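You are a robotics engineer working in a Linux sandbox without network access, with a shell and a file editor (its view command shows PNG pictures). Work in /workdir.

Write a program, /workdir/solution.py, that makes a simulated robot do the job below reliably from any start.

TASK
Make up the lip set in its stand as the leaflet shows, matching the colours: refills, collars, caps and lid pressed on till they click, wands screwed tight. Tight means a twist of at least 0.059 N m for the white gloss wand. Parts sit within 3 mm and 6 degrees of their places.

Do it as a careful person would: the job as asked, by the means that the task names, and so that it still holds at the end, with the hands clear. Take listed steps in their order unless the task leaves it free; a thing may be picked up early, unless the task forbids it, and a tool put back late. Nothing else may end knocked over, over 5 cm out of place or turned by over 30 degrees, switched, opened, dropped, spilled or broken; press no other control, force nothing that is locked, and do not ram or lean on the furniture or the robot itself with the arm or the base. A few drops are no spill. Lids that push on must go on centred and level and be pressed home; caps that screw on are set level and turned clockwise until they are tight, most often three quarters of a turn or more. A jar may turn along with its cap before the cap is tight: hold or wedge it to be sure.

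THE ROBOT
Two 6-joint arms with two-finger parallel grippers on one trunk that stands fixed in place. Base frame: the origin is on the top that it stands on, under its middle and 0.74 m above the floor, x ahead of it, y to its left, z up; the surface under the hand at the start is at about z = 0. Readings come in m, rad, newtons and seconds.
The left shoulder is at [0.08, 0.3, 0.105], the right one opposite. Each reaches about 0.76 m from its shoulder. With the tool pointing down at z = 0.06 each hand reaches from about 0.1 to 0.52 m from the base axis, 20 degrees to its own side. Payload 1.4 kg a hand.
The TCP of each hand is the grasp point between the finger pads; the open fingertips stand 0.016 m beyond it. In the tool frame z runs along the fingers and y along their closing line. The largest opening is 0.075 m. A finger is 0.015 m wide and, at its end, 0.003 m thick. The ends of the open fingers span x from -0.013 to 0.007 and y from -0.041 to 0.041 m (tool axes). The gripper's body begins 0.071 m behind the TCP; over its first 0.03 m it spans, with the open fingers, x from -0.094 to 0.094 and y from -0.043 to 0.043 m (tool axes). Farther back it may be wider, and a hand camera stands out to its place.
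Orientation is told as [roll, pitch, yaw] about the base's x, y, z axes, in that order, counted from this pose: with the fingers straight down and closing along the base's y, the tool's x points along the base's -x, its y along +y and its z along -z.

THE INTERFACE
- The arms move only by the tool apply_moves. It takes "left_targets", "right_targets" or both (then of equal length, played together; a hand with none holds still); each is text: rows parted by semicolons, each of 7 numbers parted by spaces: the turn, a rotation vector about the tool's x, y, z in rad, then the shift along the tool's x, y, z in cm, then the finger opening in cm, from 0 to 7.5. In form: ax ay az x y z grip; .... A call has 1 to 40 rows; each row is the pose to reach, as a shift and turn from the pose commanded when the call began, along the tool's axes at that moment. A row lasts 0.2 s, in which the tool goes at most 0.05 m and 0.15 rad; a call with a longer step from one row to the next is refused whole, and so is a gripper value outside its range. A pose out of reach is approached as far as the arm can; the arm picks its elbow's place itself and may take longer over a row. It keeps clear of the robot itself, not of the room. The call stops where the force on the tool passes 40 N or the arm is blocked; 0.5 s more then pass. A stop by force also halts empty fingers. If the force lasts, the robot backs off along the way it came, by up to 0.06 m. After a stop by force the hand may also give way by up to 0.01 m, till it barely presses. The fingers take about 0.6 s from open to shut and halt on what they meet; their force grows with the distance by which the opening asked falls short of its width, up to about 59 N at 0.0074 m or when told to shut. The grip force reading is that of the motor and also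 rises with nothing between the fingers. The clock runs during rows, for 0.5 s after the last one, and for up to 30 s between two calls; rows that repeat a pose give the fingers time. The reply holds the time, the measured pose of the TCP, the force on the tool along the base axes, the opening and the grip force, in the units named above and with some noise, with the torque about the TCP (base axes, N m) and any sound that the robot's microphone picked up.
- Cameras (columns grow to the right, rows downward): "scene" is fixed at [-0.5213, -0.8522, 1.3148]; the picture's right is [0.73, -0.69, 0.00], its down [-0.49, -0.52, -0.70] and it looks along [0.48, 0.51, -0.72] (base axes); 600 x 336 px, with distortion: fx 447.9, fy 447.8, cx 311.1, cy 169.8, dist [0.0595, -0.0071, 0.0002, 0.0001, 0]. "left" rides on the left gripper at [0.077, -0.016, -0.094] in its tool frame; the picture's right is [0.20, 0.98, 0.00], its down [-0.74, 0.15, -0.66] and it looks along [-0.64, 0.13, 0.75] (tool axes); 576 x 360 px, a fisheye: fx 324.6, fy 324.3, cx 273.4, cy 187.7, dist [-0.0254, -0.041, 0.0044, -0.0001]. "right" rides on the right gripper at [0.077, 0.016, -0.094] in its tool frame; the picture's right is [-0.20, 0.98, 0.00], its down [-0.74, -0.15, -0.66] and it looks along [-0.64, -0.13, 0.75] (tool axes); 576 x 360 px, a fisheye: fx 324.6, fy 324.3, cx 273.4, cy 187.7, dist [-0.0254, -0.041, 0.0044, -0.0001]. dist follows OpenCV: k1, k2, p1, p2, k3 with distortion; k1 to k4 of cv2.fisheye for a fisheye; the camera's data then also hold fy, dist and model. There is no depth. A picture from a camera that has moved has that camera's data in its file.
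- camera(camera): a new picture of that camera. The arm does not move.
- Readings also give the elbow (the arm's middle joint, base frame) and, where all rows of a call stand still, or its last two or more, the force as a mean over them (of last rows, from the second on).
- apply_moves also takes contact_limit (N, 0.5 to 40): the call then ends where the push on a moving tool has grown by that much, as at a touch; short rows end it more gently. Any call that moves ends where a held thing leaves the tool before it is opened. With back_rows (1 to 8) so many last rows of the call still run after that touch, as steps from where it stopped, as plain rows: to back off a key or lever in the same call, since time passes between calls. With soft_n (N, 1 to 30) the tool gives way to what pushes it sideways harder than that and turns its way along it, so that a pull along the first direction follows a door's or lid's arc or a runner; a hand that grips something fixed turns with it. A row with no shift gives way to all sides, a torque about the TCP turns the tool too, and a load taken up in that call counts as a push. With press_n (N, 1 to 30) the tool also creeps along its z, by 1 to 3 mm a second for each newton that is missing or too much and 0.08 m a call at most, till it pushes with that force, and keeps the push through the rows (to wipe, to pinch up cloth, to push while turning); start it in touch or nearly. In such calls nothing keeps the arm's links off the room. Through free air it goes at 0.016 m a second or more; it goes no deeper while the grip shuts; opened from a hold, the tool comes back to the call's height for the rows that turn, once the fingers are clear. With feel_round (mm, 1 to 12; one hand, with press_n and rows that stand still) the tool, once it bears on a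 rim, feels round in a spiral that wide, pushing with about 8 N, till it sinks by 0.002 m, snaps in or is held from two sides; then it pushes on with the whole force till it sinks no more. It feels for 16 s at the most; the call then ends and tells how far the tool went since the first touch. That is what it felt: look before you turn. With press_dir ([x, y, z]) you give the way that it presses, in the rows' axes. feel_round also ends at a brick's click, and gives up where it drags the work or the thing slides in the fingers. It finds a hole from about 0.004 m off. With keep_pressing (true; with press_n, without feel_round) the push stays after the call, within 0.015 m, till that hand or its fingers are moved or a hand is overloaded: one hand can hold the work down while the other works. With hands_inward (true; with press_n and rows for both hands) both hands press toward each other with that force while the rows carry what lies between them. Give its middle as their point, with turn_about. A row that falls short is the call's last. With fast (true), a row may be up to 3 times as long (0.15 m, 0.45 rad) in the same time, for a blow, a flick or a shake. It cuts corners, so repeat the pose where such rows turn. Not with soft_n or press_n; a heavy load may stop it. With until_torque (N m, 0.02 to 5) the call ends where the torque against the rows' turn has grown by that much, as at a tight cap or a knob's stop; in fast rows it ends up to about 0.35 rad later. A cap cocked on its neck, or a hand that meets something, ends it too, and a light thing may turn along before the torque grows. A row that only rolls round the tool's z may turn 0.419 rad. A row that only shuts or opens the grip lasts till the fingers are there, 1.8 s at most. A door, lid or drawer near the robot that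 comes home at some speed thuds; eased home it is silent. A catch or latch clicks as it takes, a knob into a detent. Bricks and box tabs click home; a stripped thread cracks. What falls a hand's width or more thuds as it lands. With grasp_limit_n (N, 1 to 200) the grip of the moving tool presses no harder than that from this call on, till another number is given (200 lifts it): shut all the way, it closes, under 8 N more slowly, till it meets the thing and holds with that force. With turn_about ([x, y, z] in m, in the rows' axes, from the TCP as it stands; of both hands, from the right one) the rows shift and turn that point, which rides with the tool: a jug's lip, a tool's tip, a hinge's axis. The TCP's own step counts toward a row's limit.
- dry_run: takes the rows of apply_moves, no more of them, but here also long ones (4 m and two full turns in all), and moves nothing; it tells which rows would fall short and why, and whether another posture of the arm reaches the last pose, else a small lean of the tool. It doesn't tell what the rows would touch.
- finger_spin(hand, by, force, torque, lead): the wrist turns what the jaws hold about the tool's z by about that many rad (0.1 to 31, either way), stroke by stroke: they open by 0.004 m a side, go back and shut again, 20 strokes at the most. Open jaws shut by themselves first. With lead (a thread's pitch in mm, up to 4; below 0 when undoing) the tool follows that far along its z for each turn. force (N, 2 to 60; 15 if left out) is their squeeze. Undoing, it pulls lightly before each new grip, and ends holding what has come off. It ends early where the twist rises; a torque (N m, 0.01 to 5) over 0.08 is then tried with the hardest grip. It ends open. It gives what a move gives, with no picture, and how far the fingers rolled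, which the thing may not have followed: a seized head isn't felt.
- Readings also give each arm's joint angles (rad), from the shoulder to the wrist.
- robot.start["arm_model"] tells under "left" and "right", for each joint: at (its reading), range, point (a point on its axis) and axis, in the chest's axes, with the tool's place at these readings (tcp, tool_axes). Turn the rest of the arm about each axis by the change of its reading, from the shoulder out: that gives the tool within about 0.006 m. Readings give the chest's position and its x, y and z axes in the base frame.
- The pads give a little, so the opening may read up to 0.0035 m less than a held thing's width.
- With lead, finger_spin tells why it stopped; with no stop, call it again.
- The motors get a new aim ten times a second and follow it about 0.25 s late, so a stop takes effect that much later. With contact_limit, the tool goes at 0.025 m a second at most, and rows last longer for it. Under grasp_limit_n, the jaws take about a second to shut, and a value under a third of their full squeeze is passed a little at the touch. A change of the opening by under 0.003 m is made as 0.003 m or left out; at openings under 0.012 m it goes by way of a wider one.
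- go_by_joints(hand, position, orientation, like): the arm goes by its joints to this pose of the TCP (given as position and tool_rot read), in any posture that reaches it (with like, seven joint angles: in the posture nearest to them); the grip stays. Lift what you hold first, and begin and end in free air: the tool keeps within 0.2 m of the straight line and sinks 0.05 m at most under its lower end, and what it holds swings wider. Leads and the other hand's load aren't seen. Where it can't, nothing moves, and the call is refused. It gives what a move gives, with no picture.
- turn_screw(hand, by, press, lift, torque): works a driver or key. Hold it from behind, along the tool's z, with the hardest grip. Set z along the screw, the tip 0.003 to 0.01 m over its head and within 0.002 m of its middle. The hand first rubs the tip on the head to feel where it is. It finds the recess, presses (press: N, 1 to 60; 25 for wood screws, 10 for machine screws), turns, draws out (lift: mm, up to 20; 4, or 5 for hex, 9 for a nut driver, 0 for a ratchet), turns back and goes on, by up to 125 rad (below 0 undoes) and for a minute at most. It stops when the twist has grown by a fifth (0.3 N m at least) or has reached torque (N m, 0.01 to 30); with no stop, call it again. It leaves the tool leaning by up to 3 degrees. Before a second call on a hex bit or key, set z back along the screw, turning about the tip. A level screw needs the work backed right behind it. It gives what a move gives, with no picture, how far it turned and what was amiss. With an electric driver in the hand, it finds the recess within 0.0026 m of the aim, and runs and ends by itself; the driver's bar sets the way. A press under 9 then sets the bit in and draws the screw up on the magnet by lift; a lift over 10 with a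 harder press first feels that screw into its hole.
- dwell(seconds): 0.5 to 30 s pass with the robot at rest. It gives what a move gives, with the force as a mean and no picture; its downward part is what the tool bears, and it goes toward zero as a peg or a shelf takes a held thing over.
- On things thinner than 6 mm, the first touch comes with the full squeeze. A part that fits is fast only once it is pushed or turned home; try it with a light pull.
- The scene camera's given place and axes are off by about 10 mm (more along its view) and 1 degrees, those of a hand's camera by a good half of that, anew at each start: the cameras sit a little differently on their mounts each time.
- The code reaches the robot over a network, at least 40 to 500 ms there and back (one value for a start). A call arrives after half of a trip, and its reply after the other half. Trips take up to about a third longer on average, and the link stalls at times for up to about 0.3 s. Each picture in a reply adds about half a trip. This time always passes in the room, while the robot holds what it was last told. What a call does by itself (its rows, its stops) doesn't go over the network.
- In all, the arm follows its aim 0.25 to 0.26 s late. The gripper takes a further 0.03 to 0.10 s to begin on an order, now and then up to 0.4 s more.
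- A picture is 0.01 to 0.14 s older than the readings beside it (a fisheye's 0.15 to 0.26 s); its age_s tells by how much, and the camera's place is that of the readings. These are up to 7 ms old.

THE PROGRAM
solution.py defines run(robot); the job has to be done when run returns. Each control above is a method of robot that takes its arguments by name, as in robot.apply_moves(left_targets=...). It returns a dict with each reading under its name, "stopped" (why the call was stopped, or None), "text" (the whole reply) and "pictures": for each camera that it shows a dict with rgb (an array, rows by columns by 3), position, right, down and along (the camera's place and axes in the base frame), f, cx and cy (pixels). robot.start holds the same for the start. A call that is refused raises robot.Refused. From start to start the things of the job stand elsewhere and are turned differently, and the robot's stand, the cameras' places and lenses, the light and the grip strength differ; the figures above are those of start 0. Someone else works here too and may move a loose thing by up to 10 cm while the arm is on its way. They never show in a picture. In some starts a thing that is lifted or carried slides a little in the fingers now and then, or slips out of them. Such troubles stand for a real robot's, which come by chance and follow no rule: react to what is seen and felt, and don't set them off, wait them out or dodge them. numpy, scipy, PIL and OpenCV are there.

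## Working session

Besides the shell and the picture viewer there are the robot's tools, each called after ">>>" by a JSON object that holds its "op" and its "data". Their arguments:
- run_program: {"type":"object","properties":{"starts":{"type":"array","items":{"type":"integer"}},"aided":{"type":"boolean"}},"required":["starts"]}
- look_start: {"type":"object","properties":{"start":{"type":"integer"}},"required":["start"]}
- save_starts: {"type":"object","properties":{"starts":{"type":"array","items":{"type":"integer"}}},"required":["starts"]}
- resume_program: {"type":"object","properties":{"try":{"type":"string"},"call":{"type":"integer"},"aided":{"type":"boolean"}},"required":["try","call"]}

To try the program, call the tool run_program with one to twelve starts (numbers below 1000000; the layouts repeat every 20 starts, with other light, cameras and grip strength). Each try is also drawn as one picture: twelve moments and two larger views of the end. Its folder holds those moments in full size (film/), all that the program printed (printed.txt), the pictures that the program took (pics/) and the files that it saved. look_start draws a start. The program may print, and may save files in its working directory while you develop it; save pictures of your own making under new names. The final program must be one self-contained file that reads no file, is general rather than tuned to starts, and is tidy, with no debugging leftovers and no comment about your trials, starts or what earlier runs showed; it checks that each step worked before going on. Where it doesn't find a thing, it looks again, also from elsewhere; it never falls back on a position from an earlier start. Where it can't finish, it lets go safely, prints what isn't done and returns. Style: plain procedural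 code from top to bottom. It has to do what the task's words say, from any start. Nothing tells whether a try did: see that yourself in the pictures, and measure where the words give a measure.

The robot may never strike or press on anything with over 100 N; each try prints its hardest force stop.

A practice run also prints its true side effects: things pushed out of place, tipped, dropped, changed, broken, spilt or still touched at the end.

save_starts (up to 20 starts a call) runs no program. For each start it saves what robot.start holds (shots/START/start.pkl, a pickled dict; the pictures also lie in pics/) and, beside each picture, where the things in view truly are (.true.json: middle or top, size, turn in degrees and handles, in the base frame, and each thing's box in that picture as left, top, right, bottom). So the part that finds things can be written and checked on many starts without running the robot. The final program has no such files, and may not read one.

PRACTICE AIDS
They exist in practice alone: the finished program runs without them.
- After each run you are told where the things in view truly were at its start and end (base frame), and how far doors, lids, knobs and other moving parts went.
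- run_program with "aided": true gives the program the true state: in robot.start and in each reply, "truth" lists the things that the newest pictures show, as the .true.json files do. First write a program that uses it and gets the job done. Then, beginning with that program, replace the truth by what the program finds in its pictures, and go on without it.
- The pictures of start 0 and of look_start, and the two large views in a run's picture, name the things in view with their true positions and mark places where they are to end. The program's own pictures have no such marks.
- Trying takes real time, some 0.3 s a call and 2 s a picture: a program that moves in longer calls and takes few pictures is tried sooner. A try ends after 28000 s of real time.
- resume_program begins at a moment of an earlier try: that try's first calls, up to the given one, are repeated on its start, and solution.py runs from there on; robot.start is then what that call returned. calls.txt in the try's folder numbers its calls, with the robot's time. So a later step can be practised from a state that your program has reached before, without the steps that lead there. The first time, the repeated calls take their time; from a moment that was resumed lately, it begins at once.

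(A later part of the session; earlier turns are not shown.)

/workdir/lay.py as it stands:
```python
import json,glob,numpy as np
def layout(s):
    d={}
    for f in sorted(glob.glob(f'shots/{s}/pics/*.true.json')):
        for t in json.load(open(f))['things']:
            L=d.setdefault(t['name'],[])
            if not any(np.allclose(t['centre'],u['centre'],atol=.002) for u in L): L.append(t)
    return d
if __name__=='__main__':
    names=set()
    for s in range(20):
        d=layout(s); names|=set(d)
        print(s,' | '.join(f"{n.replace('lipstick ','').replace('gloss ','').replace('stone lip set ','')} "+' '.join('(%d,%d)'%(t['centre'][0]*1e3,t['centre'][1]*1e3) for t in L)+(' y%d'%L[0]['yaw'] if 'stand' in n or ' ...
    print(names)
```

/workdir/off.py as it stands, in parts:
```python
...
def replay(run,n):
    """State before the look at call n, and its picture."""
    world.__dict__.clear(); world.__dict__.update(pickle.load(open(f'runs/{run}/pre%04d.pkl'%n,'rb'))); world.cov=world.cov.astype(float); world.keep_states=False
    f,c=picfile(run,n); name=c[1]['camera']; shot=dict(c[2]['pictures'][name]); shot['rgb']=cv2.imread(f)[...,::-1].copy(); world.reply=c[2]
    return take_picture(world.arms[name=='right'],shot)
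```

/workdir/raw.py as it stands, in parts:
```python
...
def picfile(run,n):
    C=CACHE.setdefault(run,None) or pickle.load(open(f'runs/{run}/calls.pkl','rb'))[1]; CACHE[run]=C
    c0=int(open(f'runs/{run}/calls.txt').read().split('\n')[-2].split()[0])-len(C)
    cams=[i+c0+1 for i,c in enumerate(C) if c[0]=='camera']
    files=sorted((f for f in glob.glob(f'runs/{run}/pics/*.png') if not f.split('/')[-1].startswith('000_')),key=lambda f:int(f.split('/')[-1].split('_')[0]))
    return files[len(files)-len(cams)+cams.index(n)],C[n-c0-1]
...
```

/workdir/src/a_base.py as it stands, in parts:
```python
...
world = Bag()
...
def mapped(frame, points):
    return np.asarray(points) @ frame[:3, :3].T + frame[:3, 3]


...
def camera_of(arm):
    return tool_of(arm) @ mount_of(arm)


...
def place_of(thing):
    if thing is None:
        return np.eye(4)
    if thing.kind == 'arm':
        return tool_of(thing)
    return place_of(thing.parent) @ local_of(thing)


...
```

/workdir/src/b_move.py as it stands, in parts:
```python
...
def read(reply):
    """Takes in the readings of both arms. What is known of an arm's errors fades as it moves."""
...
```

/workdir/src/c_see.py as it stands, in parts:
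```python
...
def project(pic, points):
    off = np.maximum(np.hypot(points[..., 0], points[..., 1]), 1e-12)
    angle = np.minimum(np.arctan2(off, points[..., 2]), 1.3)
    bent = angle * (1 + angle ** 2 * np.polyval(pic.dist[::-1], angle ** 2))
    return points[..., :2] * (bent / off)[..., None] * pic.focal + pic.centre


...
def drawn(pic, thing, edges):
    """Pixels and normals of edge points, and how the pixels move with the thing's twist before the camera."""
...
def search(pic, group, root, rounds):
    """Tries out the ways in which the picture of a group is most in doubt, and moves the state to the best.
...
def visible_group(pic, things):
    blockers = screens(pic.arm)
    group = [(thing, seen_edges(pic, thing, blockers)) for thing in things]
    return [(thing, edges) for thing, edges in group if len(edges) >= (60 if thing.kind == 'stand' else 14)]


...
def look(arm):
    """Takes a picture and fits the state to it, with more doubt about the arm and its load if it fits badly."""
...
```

View /workdir/v/a.png

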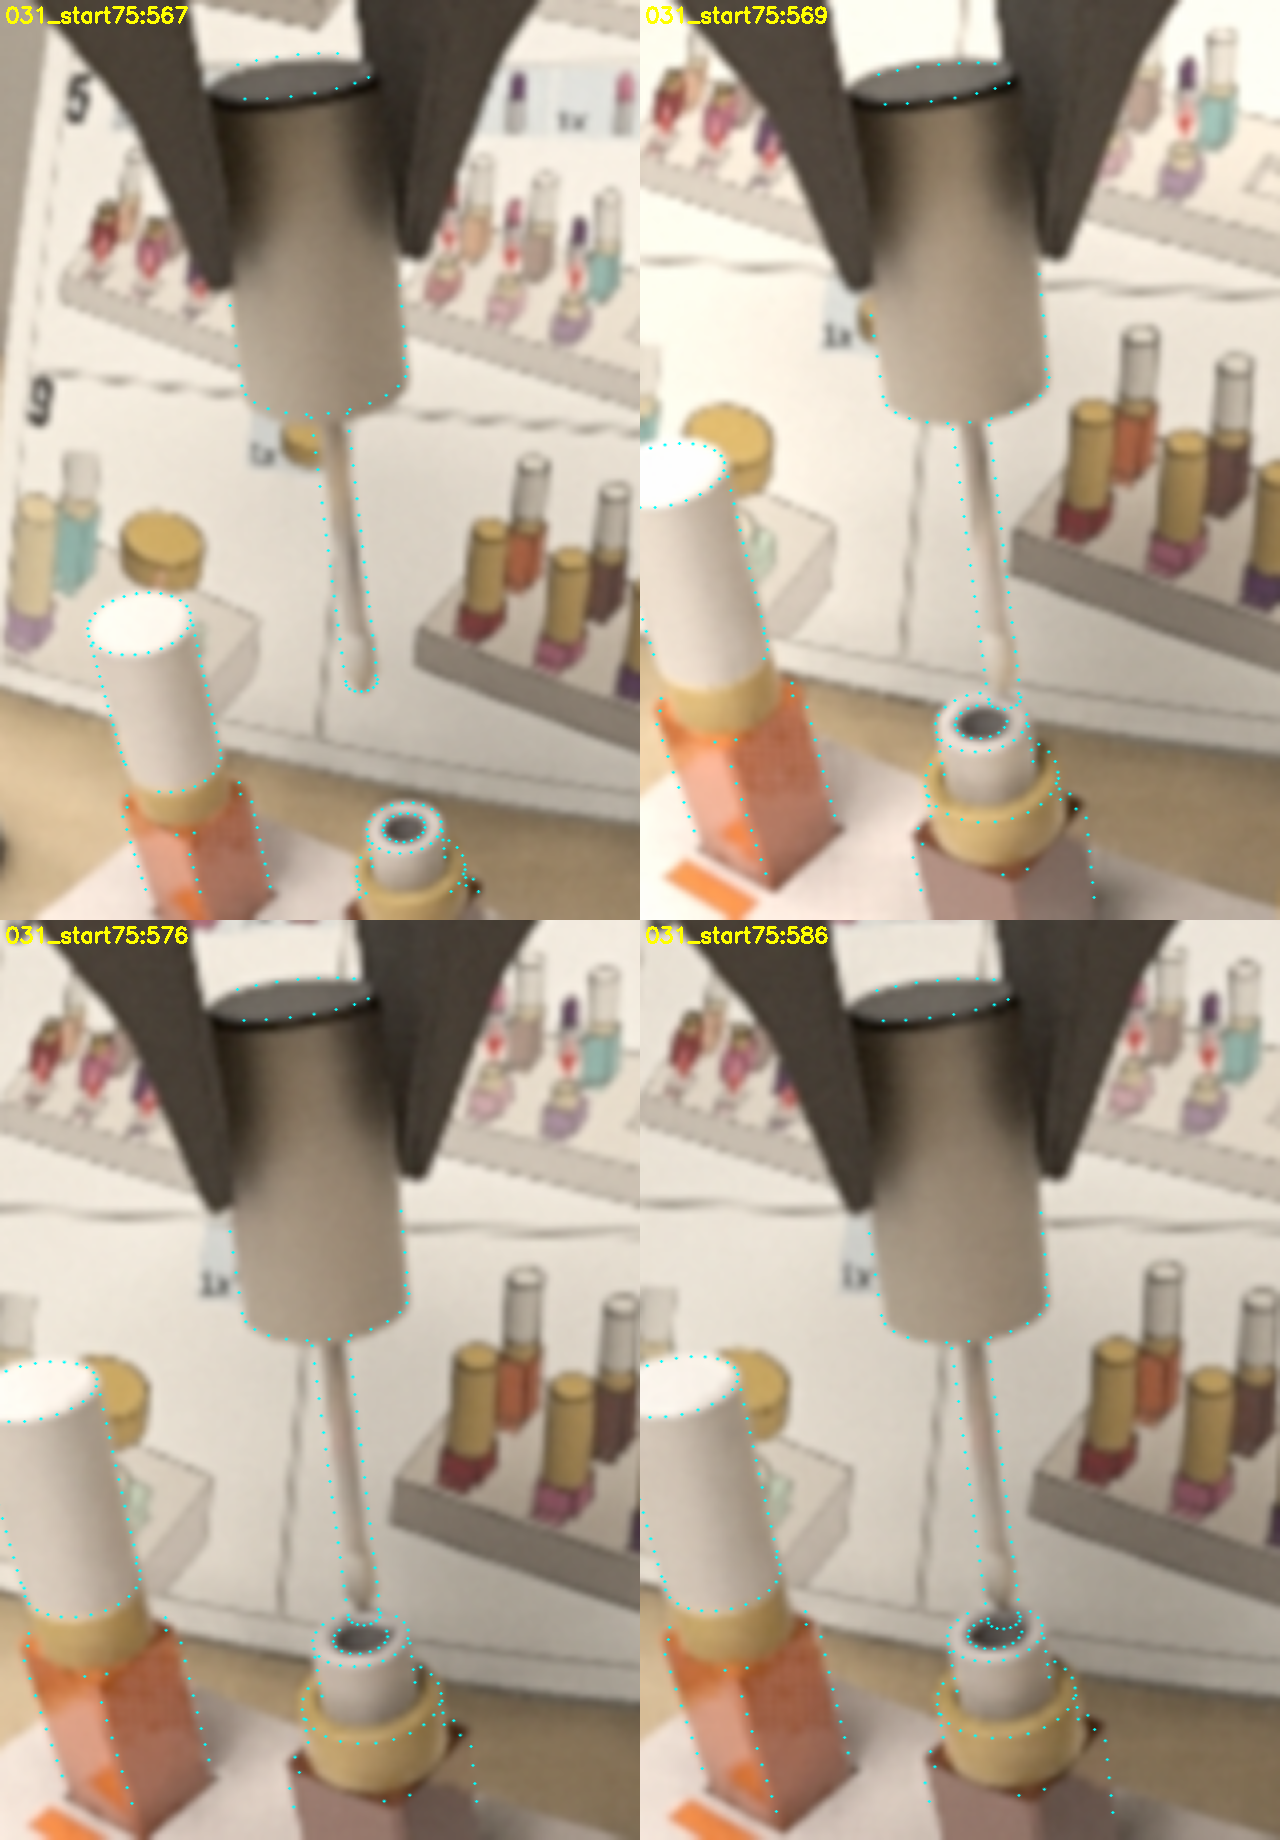

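```bash
cd /workdir && cat > t34.py <<'E'
import re,glob,sys
for d in sorted(sum([glob.glob('runs/%s_*'%k) for k in sys.argv[1:]],[])):
    try: L=open(d+'/log.txt').read().split('\n')
    except: continue
    on=False
    for l in L:
        if '====' in l:
            on='white wand' in l
            if on: print('\n',d[5:],l.split('====')[1][11:40],end=' ')
        if on and ' over [' in l: print(re.search(r'^\[(\d+)',l).group(1),'inhand',re.search(r'in hand (\[.*?\])',l).group(1),end=' ')
        if on and 'hover' in l: print('H',(re.search(r'ERR (\[.*?\])',l) or [0,''])[1],end=' ')
        if on and ('ENTERED' in l): print('E'+l[-1],end=' ')
        if on and 'SETBACK' in l: print('SETBACK',l.split('SETBACK')[1][10:],end=' ')
E
python t34.py 027 029 030 031 | cut -c1-250
```

```text
 027_start43  orange tube right tilt 16.00 286 inhand [ -1.71 -19.86   0.01   1.06  -0.18   0.34] H [-1.03  0.58  1.25] E0 
 027_start43  brown tube right tilt 16.00  407 inhand [-0.96 -5.32  0.    1.04 -0.19 -0.03] H [51.88 -9.19 60.53] E0 
 027_start43  teal tube right tilt 20.00 c 524 inhand [ 6.4  -9.35  0.02  1.78  0.42 -0.28] H [103.2  -17.81  57.67] E0 
 027_start44  orange tube right tilt 12.00 273 inhand [-1.06  2.31 -0.07  0.17 -0.21  1.24] H [ 1.67  1.22 -0.82] E0 
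 027_start44  brown tube right tilt 12.00  385 inhand [-2.93 -7.04 -0.03  1.06 -0.29  1.09] H [ -3.99 -51.85  58.88] E0 
 027_start44  teal tube right tilt 12.00 c 491 inhand [ -5.94 -27.45  -0.07   1.54  -0.3    0.47] H [  -8.06 -103.16   59.91] E0 
 027_start48  orange tube right tilt 8.00  258 inhand [ -3.24 -12.59  -0.03   1.51  -0.45  -0.06] H [ 1.52  1.25 -1.02] E0 
 027_start48  brown tube right tilt 8.00 c 370 inhand [ 7.9  47.24  0.16 -2.88  0.5   1.15] H [-50.36   1.73  58.03] E0 
 027_start48  teal tube right tilt 8.00 co 478 inhand [ -2.27 -69.66  -0.23   3.83  -0.14   0.46] H [-103.87    2.4    59.15] H [-103.01    3.15   57.24] E1 
 027_start50  orange tube right tilt 16.00 268 inhand [  0.64 -12.11   0.01   0.64   0.03  -0.31] H [0.56 0.17 1.44] E0 
 027_start50  brown tube right tilt 12.00  388 inhand [ 4.75 -3.44 -0.01  0.23  0.36 -0.3 ] H [-51.97  -7.    57.84] E0 
 027_start50  teal tube right tilt 12.00 c 502 inhand [ 5.25 -6.84  0.09  1.14  0.3  -0.57] H [-102.72  -12.35   57.82] E0 
 027_start51  orange tube right tilt 20.00 272 inhand [  0.57 -15.55  -0.     1.46   0.05  -0.19] H [ 0.91 -0.6   0.96] E0 
 027_start51  brown tube right tilt 16.00  398 inhand [ 6.81 -5.02 -0.09  0.02  0.52 -0.02] H [-51.51   1.47  57.66] E0 
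 027_start51  teal tube right tilt 12.00 c 514 inhand [ 5.84 -7.87  0.01  1.21  0.34  0.15] H [-104.58    4.93   59.01] E0 
 027_start52  orange tube right tilt 16.00 286 inhand [ 4.74  1.42  0.   -0.02  0.24  0.41] H [ 1.15  0.42 -0.45] E0 
 027_start52  brown tube right tilt 12.00  400 inhand [ 3.37 20.19 -0.12 -1.    0.05 -0.32] H [-43.64  27.8   60.65] E0 
 027_start52  teal tube right tilt 12.00 c 510 inhand [-3.81  3.59  0.03  0.83 -0.2  -0.53] H [-88.26  54.95  58.9 ] E0 
 027_start53  orange tube right tilt 16.00 258 inhand [-10.54 -30.48  -0.14   1.88  -0.46   0.55] H [-0.86  0.4   0.81] E0 
 027_start53  brown tube right tilt 12.00  365 inhand [ -3.07 -14.42   0.02   1.57  -0.07   0.1 ] H [-48.95  17.47  57.72] E0 
 027_start53  teal tube right tilt 12.00 c 473 inhand [ 8.07 -8.07 -0.06  1.39  0.49 -0.07] H [-98.01  33.66  59.15] E0 
 027_start54  orange tube right tilt 12.00 288 inhand [ 8.87 33.15 -0.28 -1.73  0.24 -0.59] H [ 1.35  0.98 -1.02] E0 
 027_start54  brown tube right tilt 8.00 c 414 inhand [ 2.19 25.36  0.18 -2.06 -0.02  0.32] H [52.35 11.02 60.13] E0 
 027_start54  teal tube right tilt 8.00 co 532 inhand [ -5.34 -19.6   -0.08   1.37  -0.21   0.31] H [102.89  19.48  59.75] E0 
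 027_start56  orange tube left tilt 32.00  308 inhand [  9.72 -12.36  -0.92   0.12   1.    -1.11] H [ 1.06 -0.4  -0.2 ] E0 
 027_start56  brown tube right tilt 28.00  417 inhand [  4.91 -21.73   0.09   2.27   0.22  -0.1 ] H [  8.5  -52.56  61.73] E0 
 027_start56  teal tube right tilt 20.00 c 530 inhand [ 7.44 -9.31 -0.07  1.17  0.32 -0.5 ] H [  17.2  -102.75   59.83] E0 
 027_start57  orange tube right tilt 8.00  254 inhand [ 0.4  74.32 -0.02 -3.89 -0.15  0.33] H [ 0.01  0.21 -0.77] E0 
 027_start57  brown tube right tilt 12.00  377 inhand [-0.91  5.11 -0.02  0.13 -0.18 -0.27] H [38.99 38.78 57.01] E0 
 027_start57  teal tube right tilt 16.00 c 498 inhand [ 4.38 -7.38 -0.04  0.52  0.3  -0.7 ] H [76.03 72.41 58.54] E0 
 027_start58  orange tube right tilt 8.00  280 inhand [-1.88  5.04 -0.07  0.24 -0.39 -0.66] H [ 0.64  0.4  -0.7 ] E0 
 027_start58  brown tube right tilt 8.00 c 413 inhand [-2.51  2.34  0.01 -0.2  -0.29 -0.2 ] H [12.25 51.51 57.35] E0 
 027_start58  teal tube right tilt 12.00 c 551 inhand [ 7.55 12.84 -0.16 -0.18  0.56 -0.17] H [ 25.8  100.82  60.45] E0 SETBACK ase is not where it was 
 027_start59  orange tube right tilt 16.00 264 inhand [  0.81 -16.71   0.     0.82  -0.08   0.75] H [0.31 0.21 0.34] E0 
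 027_start59  brown tube right tilt 12.00  384 inhand [ 2.52 -4.59 -0.04  0.1   0.1  -0.14] H [ 30.46 -44.36  58.39] E0 
 027_start59  teal tube right tilt 12.00 c 492 inhand [-3.56 -1.21 -0.01  0.6  -0.22 -0.24] H [ 58.9  -87.82  58.99] E0 
 029_start43  orange tube right tilt 16.00 148 inhand [ -6.3  -30.73   0.02   1.01  -0.35   0.62] H [ 0.02 -0.45  1.05] E0 
 029_start43  brown tube right tilt 16.00  185 inhand [ -3.82 -21.01  -0.07  -0.43  -0.15  -0.26] H [-0.6  -0.72  1.71] E0 SETBACK  wand is stuck on its way 214 inhand [-4.06 -3.53 -0.24 -0.41 -0.17  0.57] H [-0.74 -2.85  2.07] E0 SETBACK  wand is st
 029_start43  teal tube right tilt 20.00 c 283 inhand [ 6.29 -8.67 -0.05  0.89  0.39  0.08] H [52.93 -9.49 54.61] E0 
 029_start48  orange tube right tilt 8.00  151 inhand [11.69 -7.38  0.04  1.19  0.37 -0.07] H [ 0.83  0.7  -1.4 ] E0 
 029_start48  brown tube right tilt 8.00 c 190 inhand [13.54 69.17 -0.28 -3.58  0.74  0.17] H [-51.9    2.44  54.53] E0 
 029_start48  teal tube right tilt 8.00 co 228 inhand [ 11.15 -17.08   0.55   0.68   0.68   2.45] H [-103.75    3.53   54.73] E0 
 029_start50  orange tube right tilt 16.00 144 inhand [-1.83 -7.98 -0.09  1.6  -0.26  0.22] H [0.42 1.21 0.56] E0 
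 029_start50  brown tube right tilt 12.00  188 inhand [ 7.9   8.14 -0.12 -0.81  0.4  -0.93] H [-52.09  -6.44  54.04] E0 
 029_start50  teal tube right tilt 12.00 c 227 inhand [  0.07 -18.91  -0.09   1.17  -0.06   0.71] H [-103.1   -14.63   53.82] E0 
 029_start54  orange tube right tilt 12.00 162 inhand [ 7.03 -7.67  0.03  0.28  0.25  0.68] H [ 1.04  1.34 -0.34] E0 
 029_start54  brown tube right tilt 8.00 c 206 inhand [14.88 55.17 -0.27 -3.2   0.95 -0.16] H [50.23 10.51 55.62] E0 
 029_start54  teal tube right tilt 8.00 co 251 inhand [ -7.03 -20.62  -0.02   1.85  -0.4    0.24] H [102.85  20.77  53.29] E0 
 029_start56  orange tube left tilt 32.00  184 inhand [-10.32  -9.94  -0.76  -2.29  -0.3    1.69] H [ 0.52 -0.43  0.91] E0 
 029_start56  brown tube right tilt 28.00  229 inhand [ -5.34 -16.29   0.09   0.77  -0.48  -0.72] H [  7.75 -51.06  52.33] E0 
 029_start56  teal tube right tilt 20.00 c 273 inhand [14.48 -3.91 -0.77  0.41  0.58 -0.01] H [  16.85 -102.42   54.59] E0 
 029_start57  orange tube right tilt 8.00  139 inhand [ 1.21 57.12  0.   -5.12  0.04  1.68] H [-0.72 -1.6   0.43] E0 
 029_start57  brown tube right tilt 12.00  179 inhand [-6.08 -9.71 -0.11  0.48 -0.56  0.31] H [37.09 37.45 53.2 ] E0 
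 029_start57  teal tube right tilt 16.00 c 215 inhand [ 1.69 -4.92 -0.06  0.76  0.02 -0.34] H [73.12 72.92 53.09] E0 
 029_start58  orange tube right tilt 8.00  153 inhand [-3.69 12.73  0.51 -0.44 -0.47  1.68] H [ 0.4   1.51 -0.56] E0 
 029_start58  brown tube right tilt 8.00 c 204 inhand [  6.8  -10.89  -0.06   0.84   0.27   2.16] H [12.69 50.7  53.55] E0 
 029_start58  teal tube right tilt 12.00 c 246 inhand [ 4.4   8.75 -0.    0.13  0.24 -0.53] H [ 25.04 101.38  52.42] E0 
 029_start59  orange tube right tilt 16.00 158 inhand [  0.67 -18.44  -0.04   0.89  -0.12   1.41] H [ 1.37 -1.19  0.14] E0 
 029_start59  brown tube right tilt 12.00  202 inhand [-5.26 -7.39  0.01  0.73 -0.34  0.54] H [ 27.59 -44.87  51.88] E0 
 029_start59  teal tube right tilt 12.00 c 241 inhand [ -1.04 -11.82  -0.01   1.43  -0.04  -0.03] H [ 58.53 -87.49  53.04] E0 
 029_start65  orange tube right tilt 16.00 156 inhand [  2.81 -12.19  -0.46   0.79   0.06   0.8 ] H [2.13 1.08 0.18] E0 
 029_start65  brown tube right tilt 12.00  195 inhand [ 7.27 -9.16 -0.01  1.14  0.38  1.13] H [-50.43  15.21  53.82] E0 
 029_start65  teal tube right tilt 12.00 c 238 inhand [-4.93 -2.62 -0.02  0.1  -0.55 -0.43] H [-98.63  29.75  54.49] E0 
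 029_start66  orange tube right tilt 12.00 161 inhand [ -6.15 -12.48  -0.03   1.85  -0.45  -0.33] H [0.6  1.42 0.32] E0 
 029_start66  brown tube right tilt 12.00  207 inhand [-11.37 -10.47  -0.03   0.44  -0.76   0.51] H [51.14 -2.28 54.62] E0 
 029_start66  teal tube right tilt 12.00 c 243 inhand [ -6.91 -25.06  -0.07   1.96  -0.52  -0.11] H [103.89  -5.88  55.49] E0 
 030_start43  orange tube right tilt 16.00 291 inhand [ 0.38 -9.43 -0.03  0.59 -0.01  0.67] H [-0.14 -0.47  0.2 ] E0 
 030_start43  brown tube right tilt 16.00  329 inhand [ 0.86  4.37  0.12 -0.31 -0.08  0.19] H [ 0.59 -1.   -0.24] E0 
 030_start43  teal tube right tilt 20.00 c 372 inhand [  1.18 -16.43   0.01   2.22   0.13  -0.42] H [ 51.61 -11.69  53.36] H [53.26 -6.37 51.02] E1 
 030_start48  orange tube right tilt 8.00  278 inhand [  5.58 -19.32  -0.06   1.24   0.34   0.51] H [0.03 1.21 0.2 ] H [-1.18  0.61 -0.85] E1 
 030_start48  brown tube right tilt 8.00 c 328 inhand [-13.16   5.8   -0.45  -0.33  -0.82   0.54] H [-53.01   0.97  53.11] E0 
 030_start48  teal tube right tilt 8.00 co 367 inhand [  2.5  -17.5    0.08   0.51   0.04   1.32] H [-104.81    3.4    54.89] E0 
 030_start56  orange tube left tilt 32.00  293 inhand [  3.95 -23.27  -0.41   0.67   0.66   0.53] H [ 1.34 -0.05 -0.58] E0 
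 030_start56  brown tube right tilt 28.00  337 inhand [ -6.85 -18.15  -0.06   1.46  -0.61   0.11] H [  7.51 -50.25  56.52] E0 
 030_start56  teal tube right tilt 20.00 c 378 inhand [13.09 -5.67 -0.1   1.1   0.68 -0.1 ] H [  17.6  -101.77   52.84] E0 
 030_start58  orange tube right tilt 8.00  292 inhand [ 5.38 22.99 -0.26 -1.36  0.23  0.79] H [ 0.22 -0.41 -0.63] E0 
 030_start58  brown tube right tilt 8.00 c 342 inhand [-1.46  6.03  0.07 -0.19 -0.38  0.86] H [13.11 50.59 53.64] E0 
 030_start58  teal tube right tilt 12.00 c 377 inhand [17.57 38.41 -0.68 -1.59  1.2   0.84] H [ 26.2  101.23  53.13] E0 
 030_start65  orange tube right tilt 16.00 276 inhand [-6.6  -4.65 -0.02  0.85 -0.54 -0.09] H [ 1.26  0.04 -0.22] E0 
 030_start65  brown tube right tilt 12.00  315 inhand [-6.58 -2.05 -0.07 -0.27 -0.54 -0.93] H [-49.11  14.28  56.21] E0 
 030_start65  teal tube right tilt 12.00 c 365 inhand [ -2.68 -11.62   0.27   1.3   -0.36   0.35] H [-98.76  28.61  53.57] E0 
 030_start66  orange tube right tilt 12.00 285 inhand [ -7.63 -16.68   0.01   1.54  -0.46  -0.32] H [0.04 0.95 0.28] E0 
 030_start66  brown tube right tilt 12.00  330 inhand [ -0.58 -11.59  -0.03   0.8   -0.1   -0.02] H [52.1  -3.57 53.42] E0 
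 030_start66  teal tube right tilt 12.00 c 373 inhand [-15.86 -29.17  -0.29   2.74  -1.11  -0.82] H [102.81  -6.09  53.49] E0 
 031_start70  orange tube right tilt 16.00 SETBACK  wand cannot be fitted as it is held 
 031_start70  orange tube right tilt 20.00 SETBACK  stand is not where it was 350 inhand [ 3.7   0.81 -0.12 -0.49  0.3   0.25] H [-31.77 203.96  78.21] E0 
 031_start70  brown tube right tilt 16.00  465 inhand [11.13 -1.04  0.01  0.83  0.88  0.2 ] H [-82.13 196.18  77.96] E0 SETBACK  stand is not where it was 
 031_start70  teal tube right tilt 12.00 c 578 inhand [  1.36 -16.17  -0.05   1.32   0.17   1.36] H [-0.1  -0.9   2.54] E0 
 031_start71  orange tube right tilt 16.00 279 inhand [-3.61  2.54 -0.01  0.18 -0.37  0.29] H [0.59 0.23 0.22] E0 
 031_start71  brown tube right tilt 16.00  412 inhand [-3.67 -6.81 -0.04  0.4  -0.1   0.93] H [-51.58   1.71  57.92] E0 
 031_start71  teal tube right tilt 12.00 c 520 inhand [-1.62  2.    0.02 -0.4  -0.16 -0.02] H [-103.98    4.67   59.22] E0 
 031_start72  orange tube right tilt 16.00 287 inhand [14.46 -7.88 -0.03 -0.27  0.89  0.55] H [0.46 0.77 0.54] E0 SETBACK  stand is not where it was 
 031_start72  brown tube right tilt 12.00  410 inhand [-5.94  4.88 -0.02 -0.54 -0.57  0.32] H [-44.94  27.24  58.01] E0 
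 031_start72  teal tube right tilt 12.00 c 524 inhand [-0.42 10.05 -0.   -0.9  -0.04  0.67] H [-88.16  54.33  57.66] E0 
 031_start73  orange tube right tilt 16.00 273 inhand [-11.84 -21.96   0.75   1.63  -0.51   0.01] H [-0.33  0.28  0.94] E0 
 031_start73  brown tube right tilt 12.00  SETBACK  stand is not where it was 407 inhand [ 1.08 15.95  0.04 -0.98  0.08 -0.1 ] H [-48.37  17.01  57.54] E0 
 031_start73  teal tube right tilt 12.00 c SETBACK  wand cannot be fitted as it is held 
 031_start73  teal tube right tilt 16.00 c SETBACK  stand is not where it was 562 inhand [10.88  9.03 -0.09 -0.16  0.82 -0.68] H [-97.81  34.11  57.81] E0 
 031_start74  orange tube right tilt 12.00 255 inhand [14.63  1.4  -0.02 -0.09  0.98 -0.07] H [ 0.43  2.49 -0.86] E0 SETBACK  stand is not where it was 
 031_start74  brown tube right tilt 8.00 c 373 inhand [ 3.85 14.09  0.05 -0.71  0.18 -1.42] H [53.12 10.11 57.98] E0 
 031_start74  teal tube right tilt 8.00 co 483 inhand [ 4.42 51.78 -0.18 -2.12  0.38  0.14] H [103.07  20.25  58.65] E0 SETBACK  wand is stuck on its way 515 inhand [  3.7  -77.16   0.24   3.99   0.18   0.53] H [102.65  20.77  59.45] E0 
 031_start75  orange tube right tilt 36.00 432 inhand [ 1.11 42.11  0.12 -3.66  0.17 -0.64] H [-0.08 -1.    1.35] E0 
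 031_start75  brown tube right tilt 32.00  569 inhand [ 7.15 50.68 -0.12 -3.65  0.46  0.41] H [ -9.11 -49.96  57.83] H [-10.42 -50.17  58.91] H [ -8.54 -50.42  59.66] H [ -9.94 -49.34  59.57] E3 SETBACK  wand is stuck on its way 619 inhand [ 0.95  2.
 031_start76  orange tube left tilt 32.00  295 inhand [ -1.51 -28.98  -0.     1.32   0.01   0.31] H [ 0.86 -1.32  0.19] E0 SETBACK  stand is not where it was 
 031_start76  brown tube right tilt 28.00  417 inhand [ -2.98 -16.16  -0.07   0.96  -0.06  -1.13] H [ 10.87 -52.07  58.6 ] E0 
 031_start76  teal tube right tilt 20.00 c 529 inhand [ 0.47 -6.85 -0.07 -0.24  0.17  0.65] H [  19.37 -101.56   58.66] E0 SETBACK  stand is not where it was 
 031_start78  orange tube right tilt 8.00  271 inhand [ 4.08  6.3   0.05 -0.27  0.16 -0.34] H [ 0.89  1.26 -1.03] E0 SETBACK  stand is not where it was SETBACK  stand is not where it was 
 031_start78  brown tube right tilt 8.00 c SETBACK  stand is not where it was 409 inhand [ 3.39  1.01  0.02  0.07  0.27 -0.18] H [14.31 50.33 59.42] E0 
 031_start78  teal tube right tilt 12.00 c 525 inhand [-6.1  -7.49 -0.01  0.63 -0.19  1.23] H [ 25.75 102.58  58.71] E0 SETBACK  stand is not where it was 
```

```bash
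cd /workdir && cat > t35.py <<'E'
from off import *
ims=[]
for a in sys.argv[1:]:
    run,n=a.split(':'); n=int(n); pic=replay(run,n); look(pic.arm,pic); w=pic.arm.held
    u,v=project(pic,mapped(inv(camera_of(pic.arm))@place_of(w),(0,0,.008))); u,v=int(u),int(v)
    box=(max(u-22,0),max(v-30,0),max(u-22,0)+44,max(v-30,0)+70); x0,y0,x1,y1=box
    f,c=picfile(run,n); raw=cv2.imread(f)[y0:y1,x0:x1].astype(float); raw=(255*(raw-raw.min())/(raw.max()-raw.min())).astype(np.uint8)
    im=cv2.resize(raw,None,fx=7,fy=7,interpolation=cv2.INTER_CUBIC); plain=im.copy()
    for t,e in visible_group(pic,world.things):
        for p,q in drawn(pic,t,e)[0]: cv2.circle(im,(int((p-x0+.5)*56),int((q-y0+.5)*56)),9,(255,255,0),-1,cv2.LINE_AA,3)
    im=np.ascontiguousarray(np.vstack([im,plain])[::-1,::-1]); cv2.putText(im,a[4:],(5,22),0,.6,(0,0,255),2); ims.append(im)
cv2.imwrite('v/a.png',np.hstack(ims))
E
python t35.py 031_start74:483 031_start71:279 031_start72:287 031_start73:273 031_start78:271 031_start76:295
```

```text
(no output)
```

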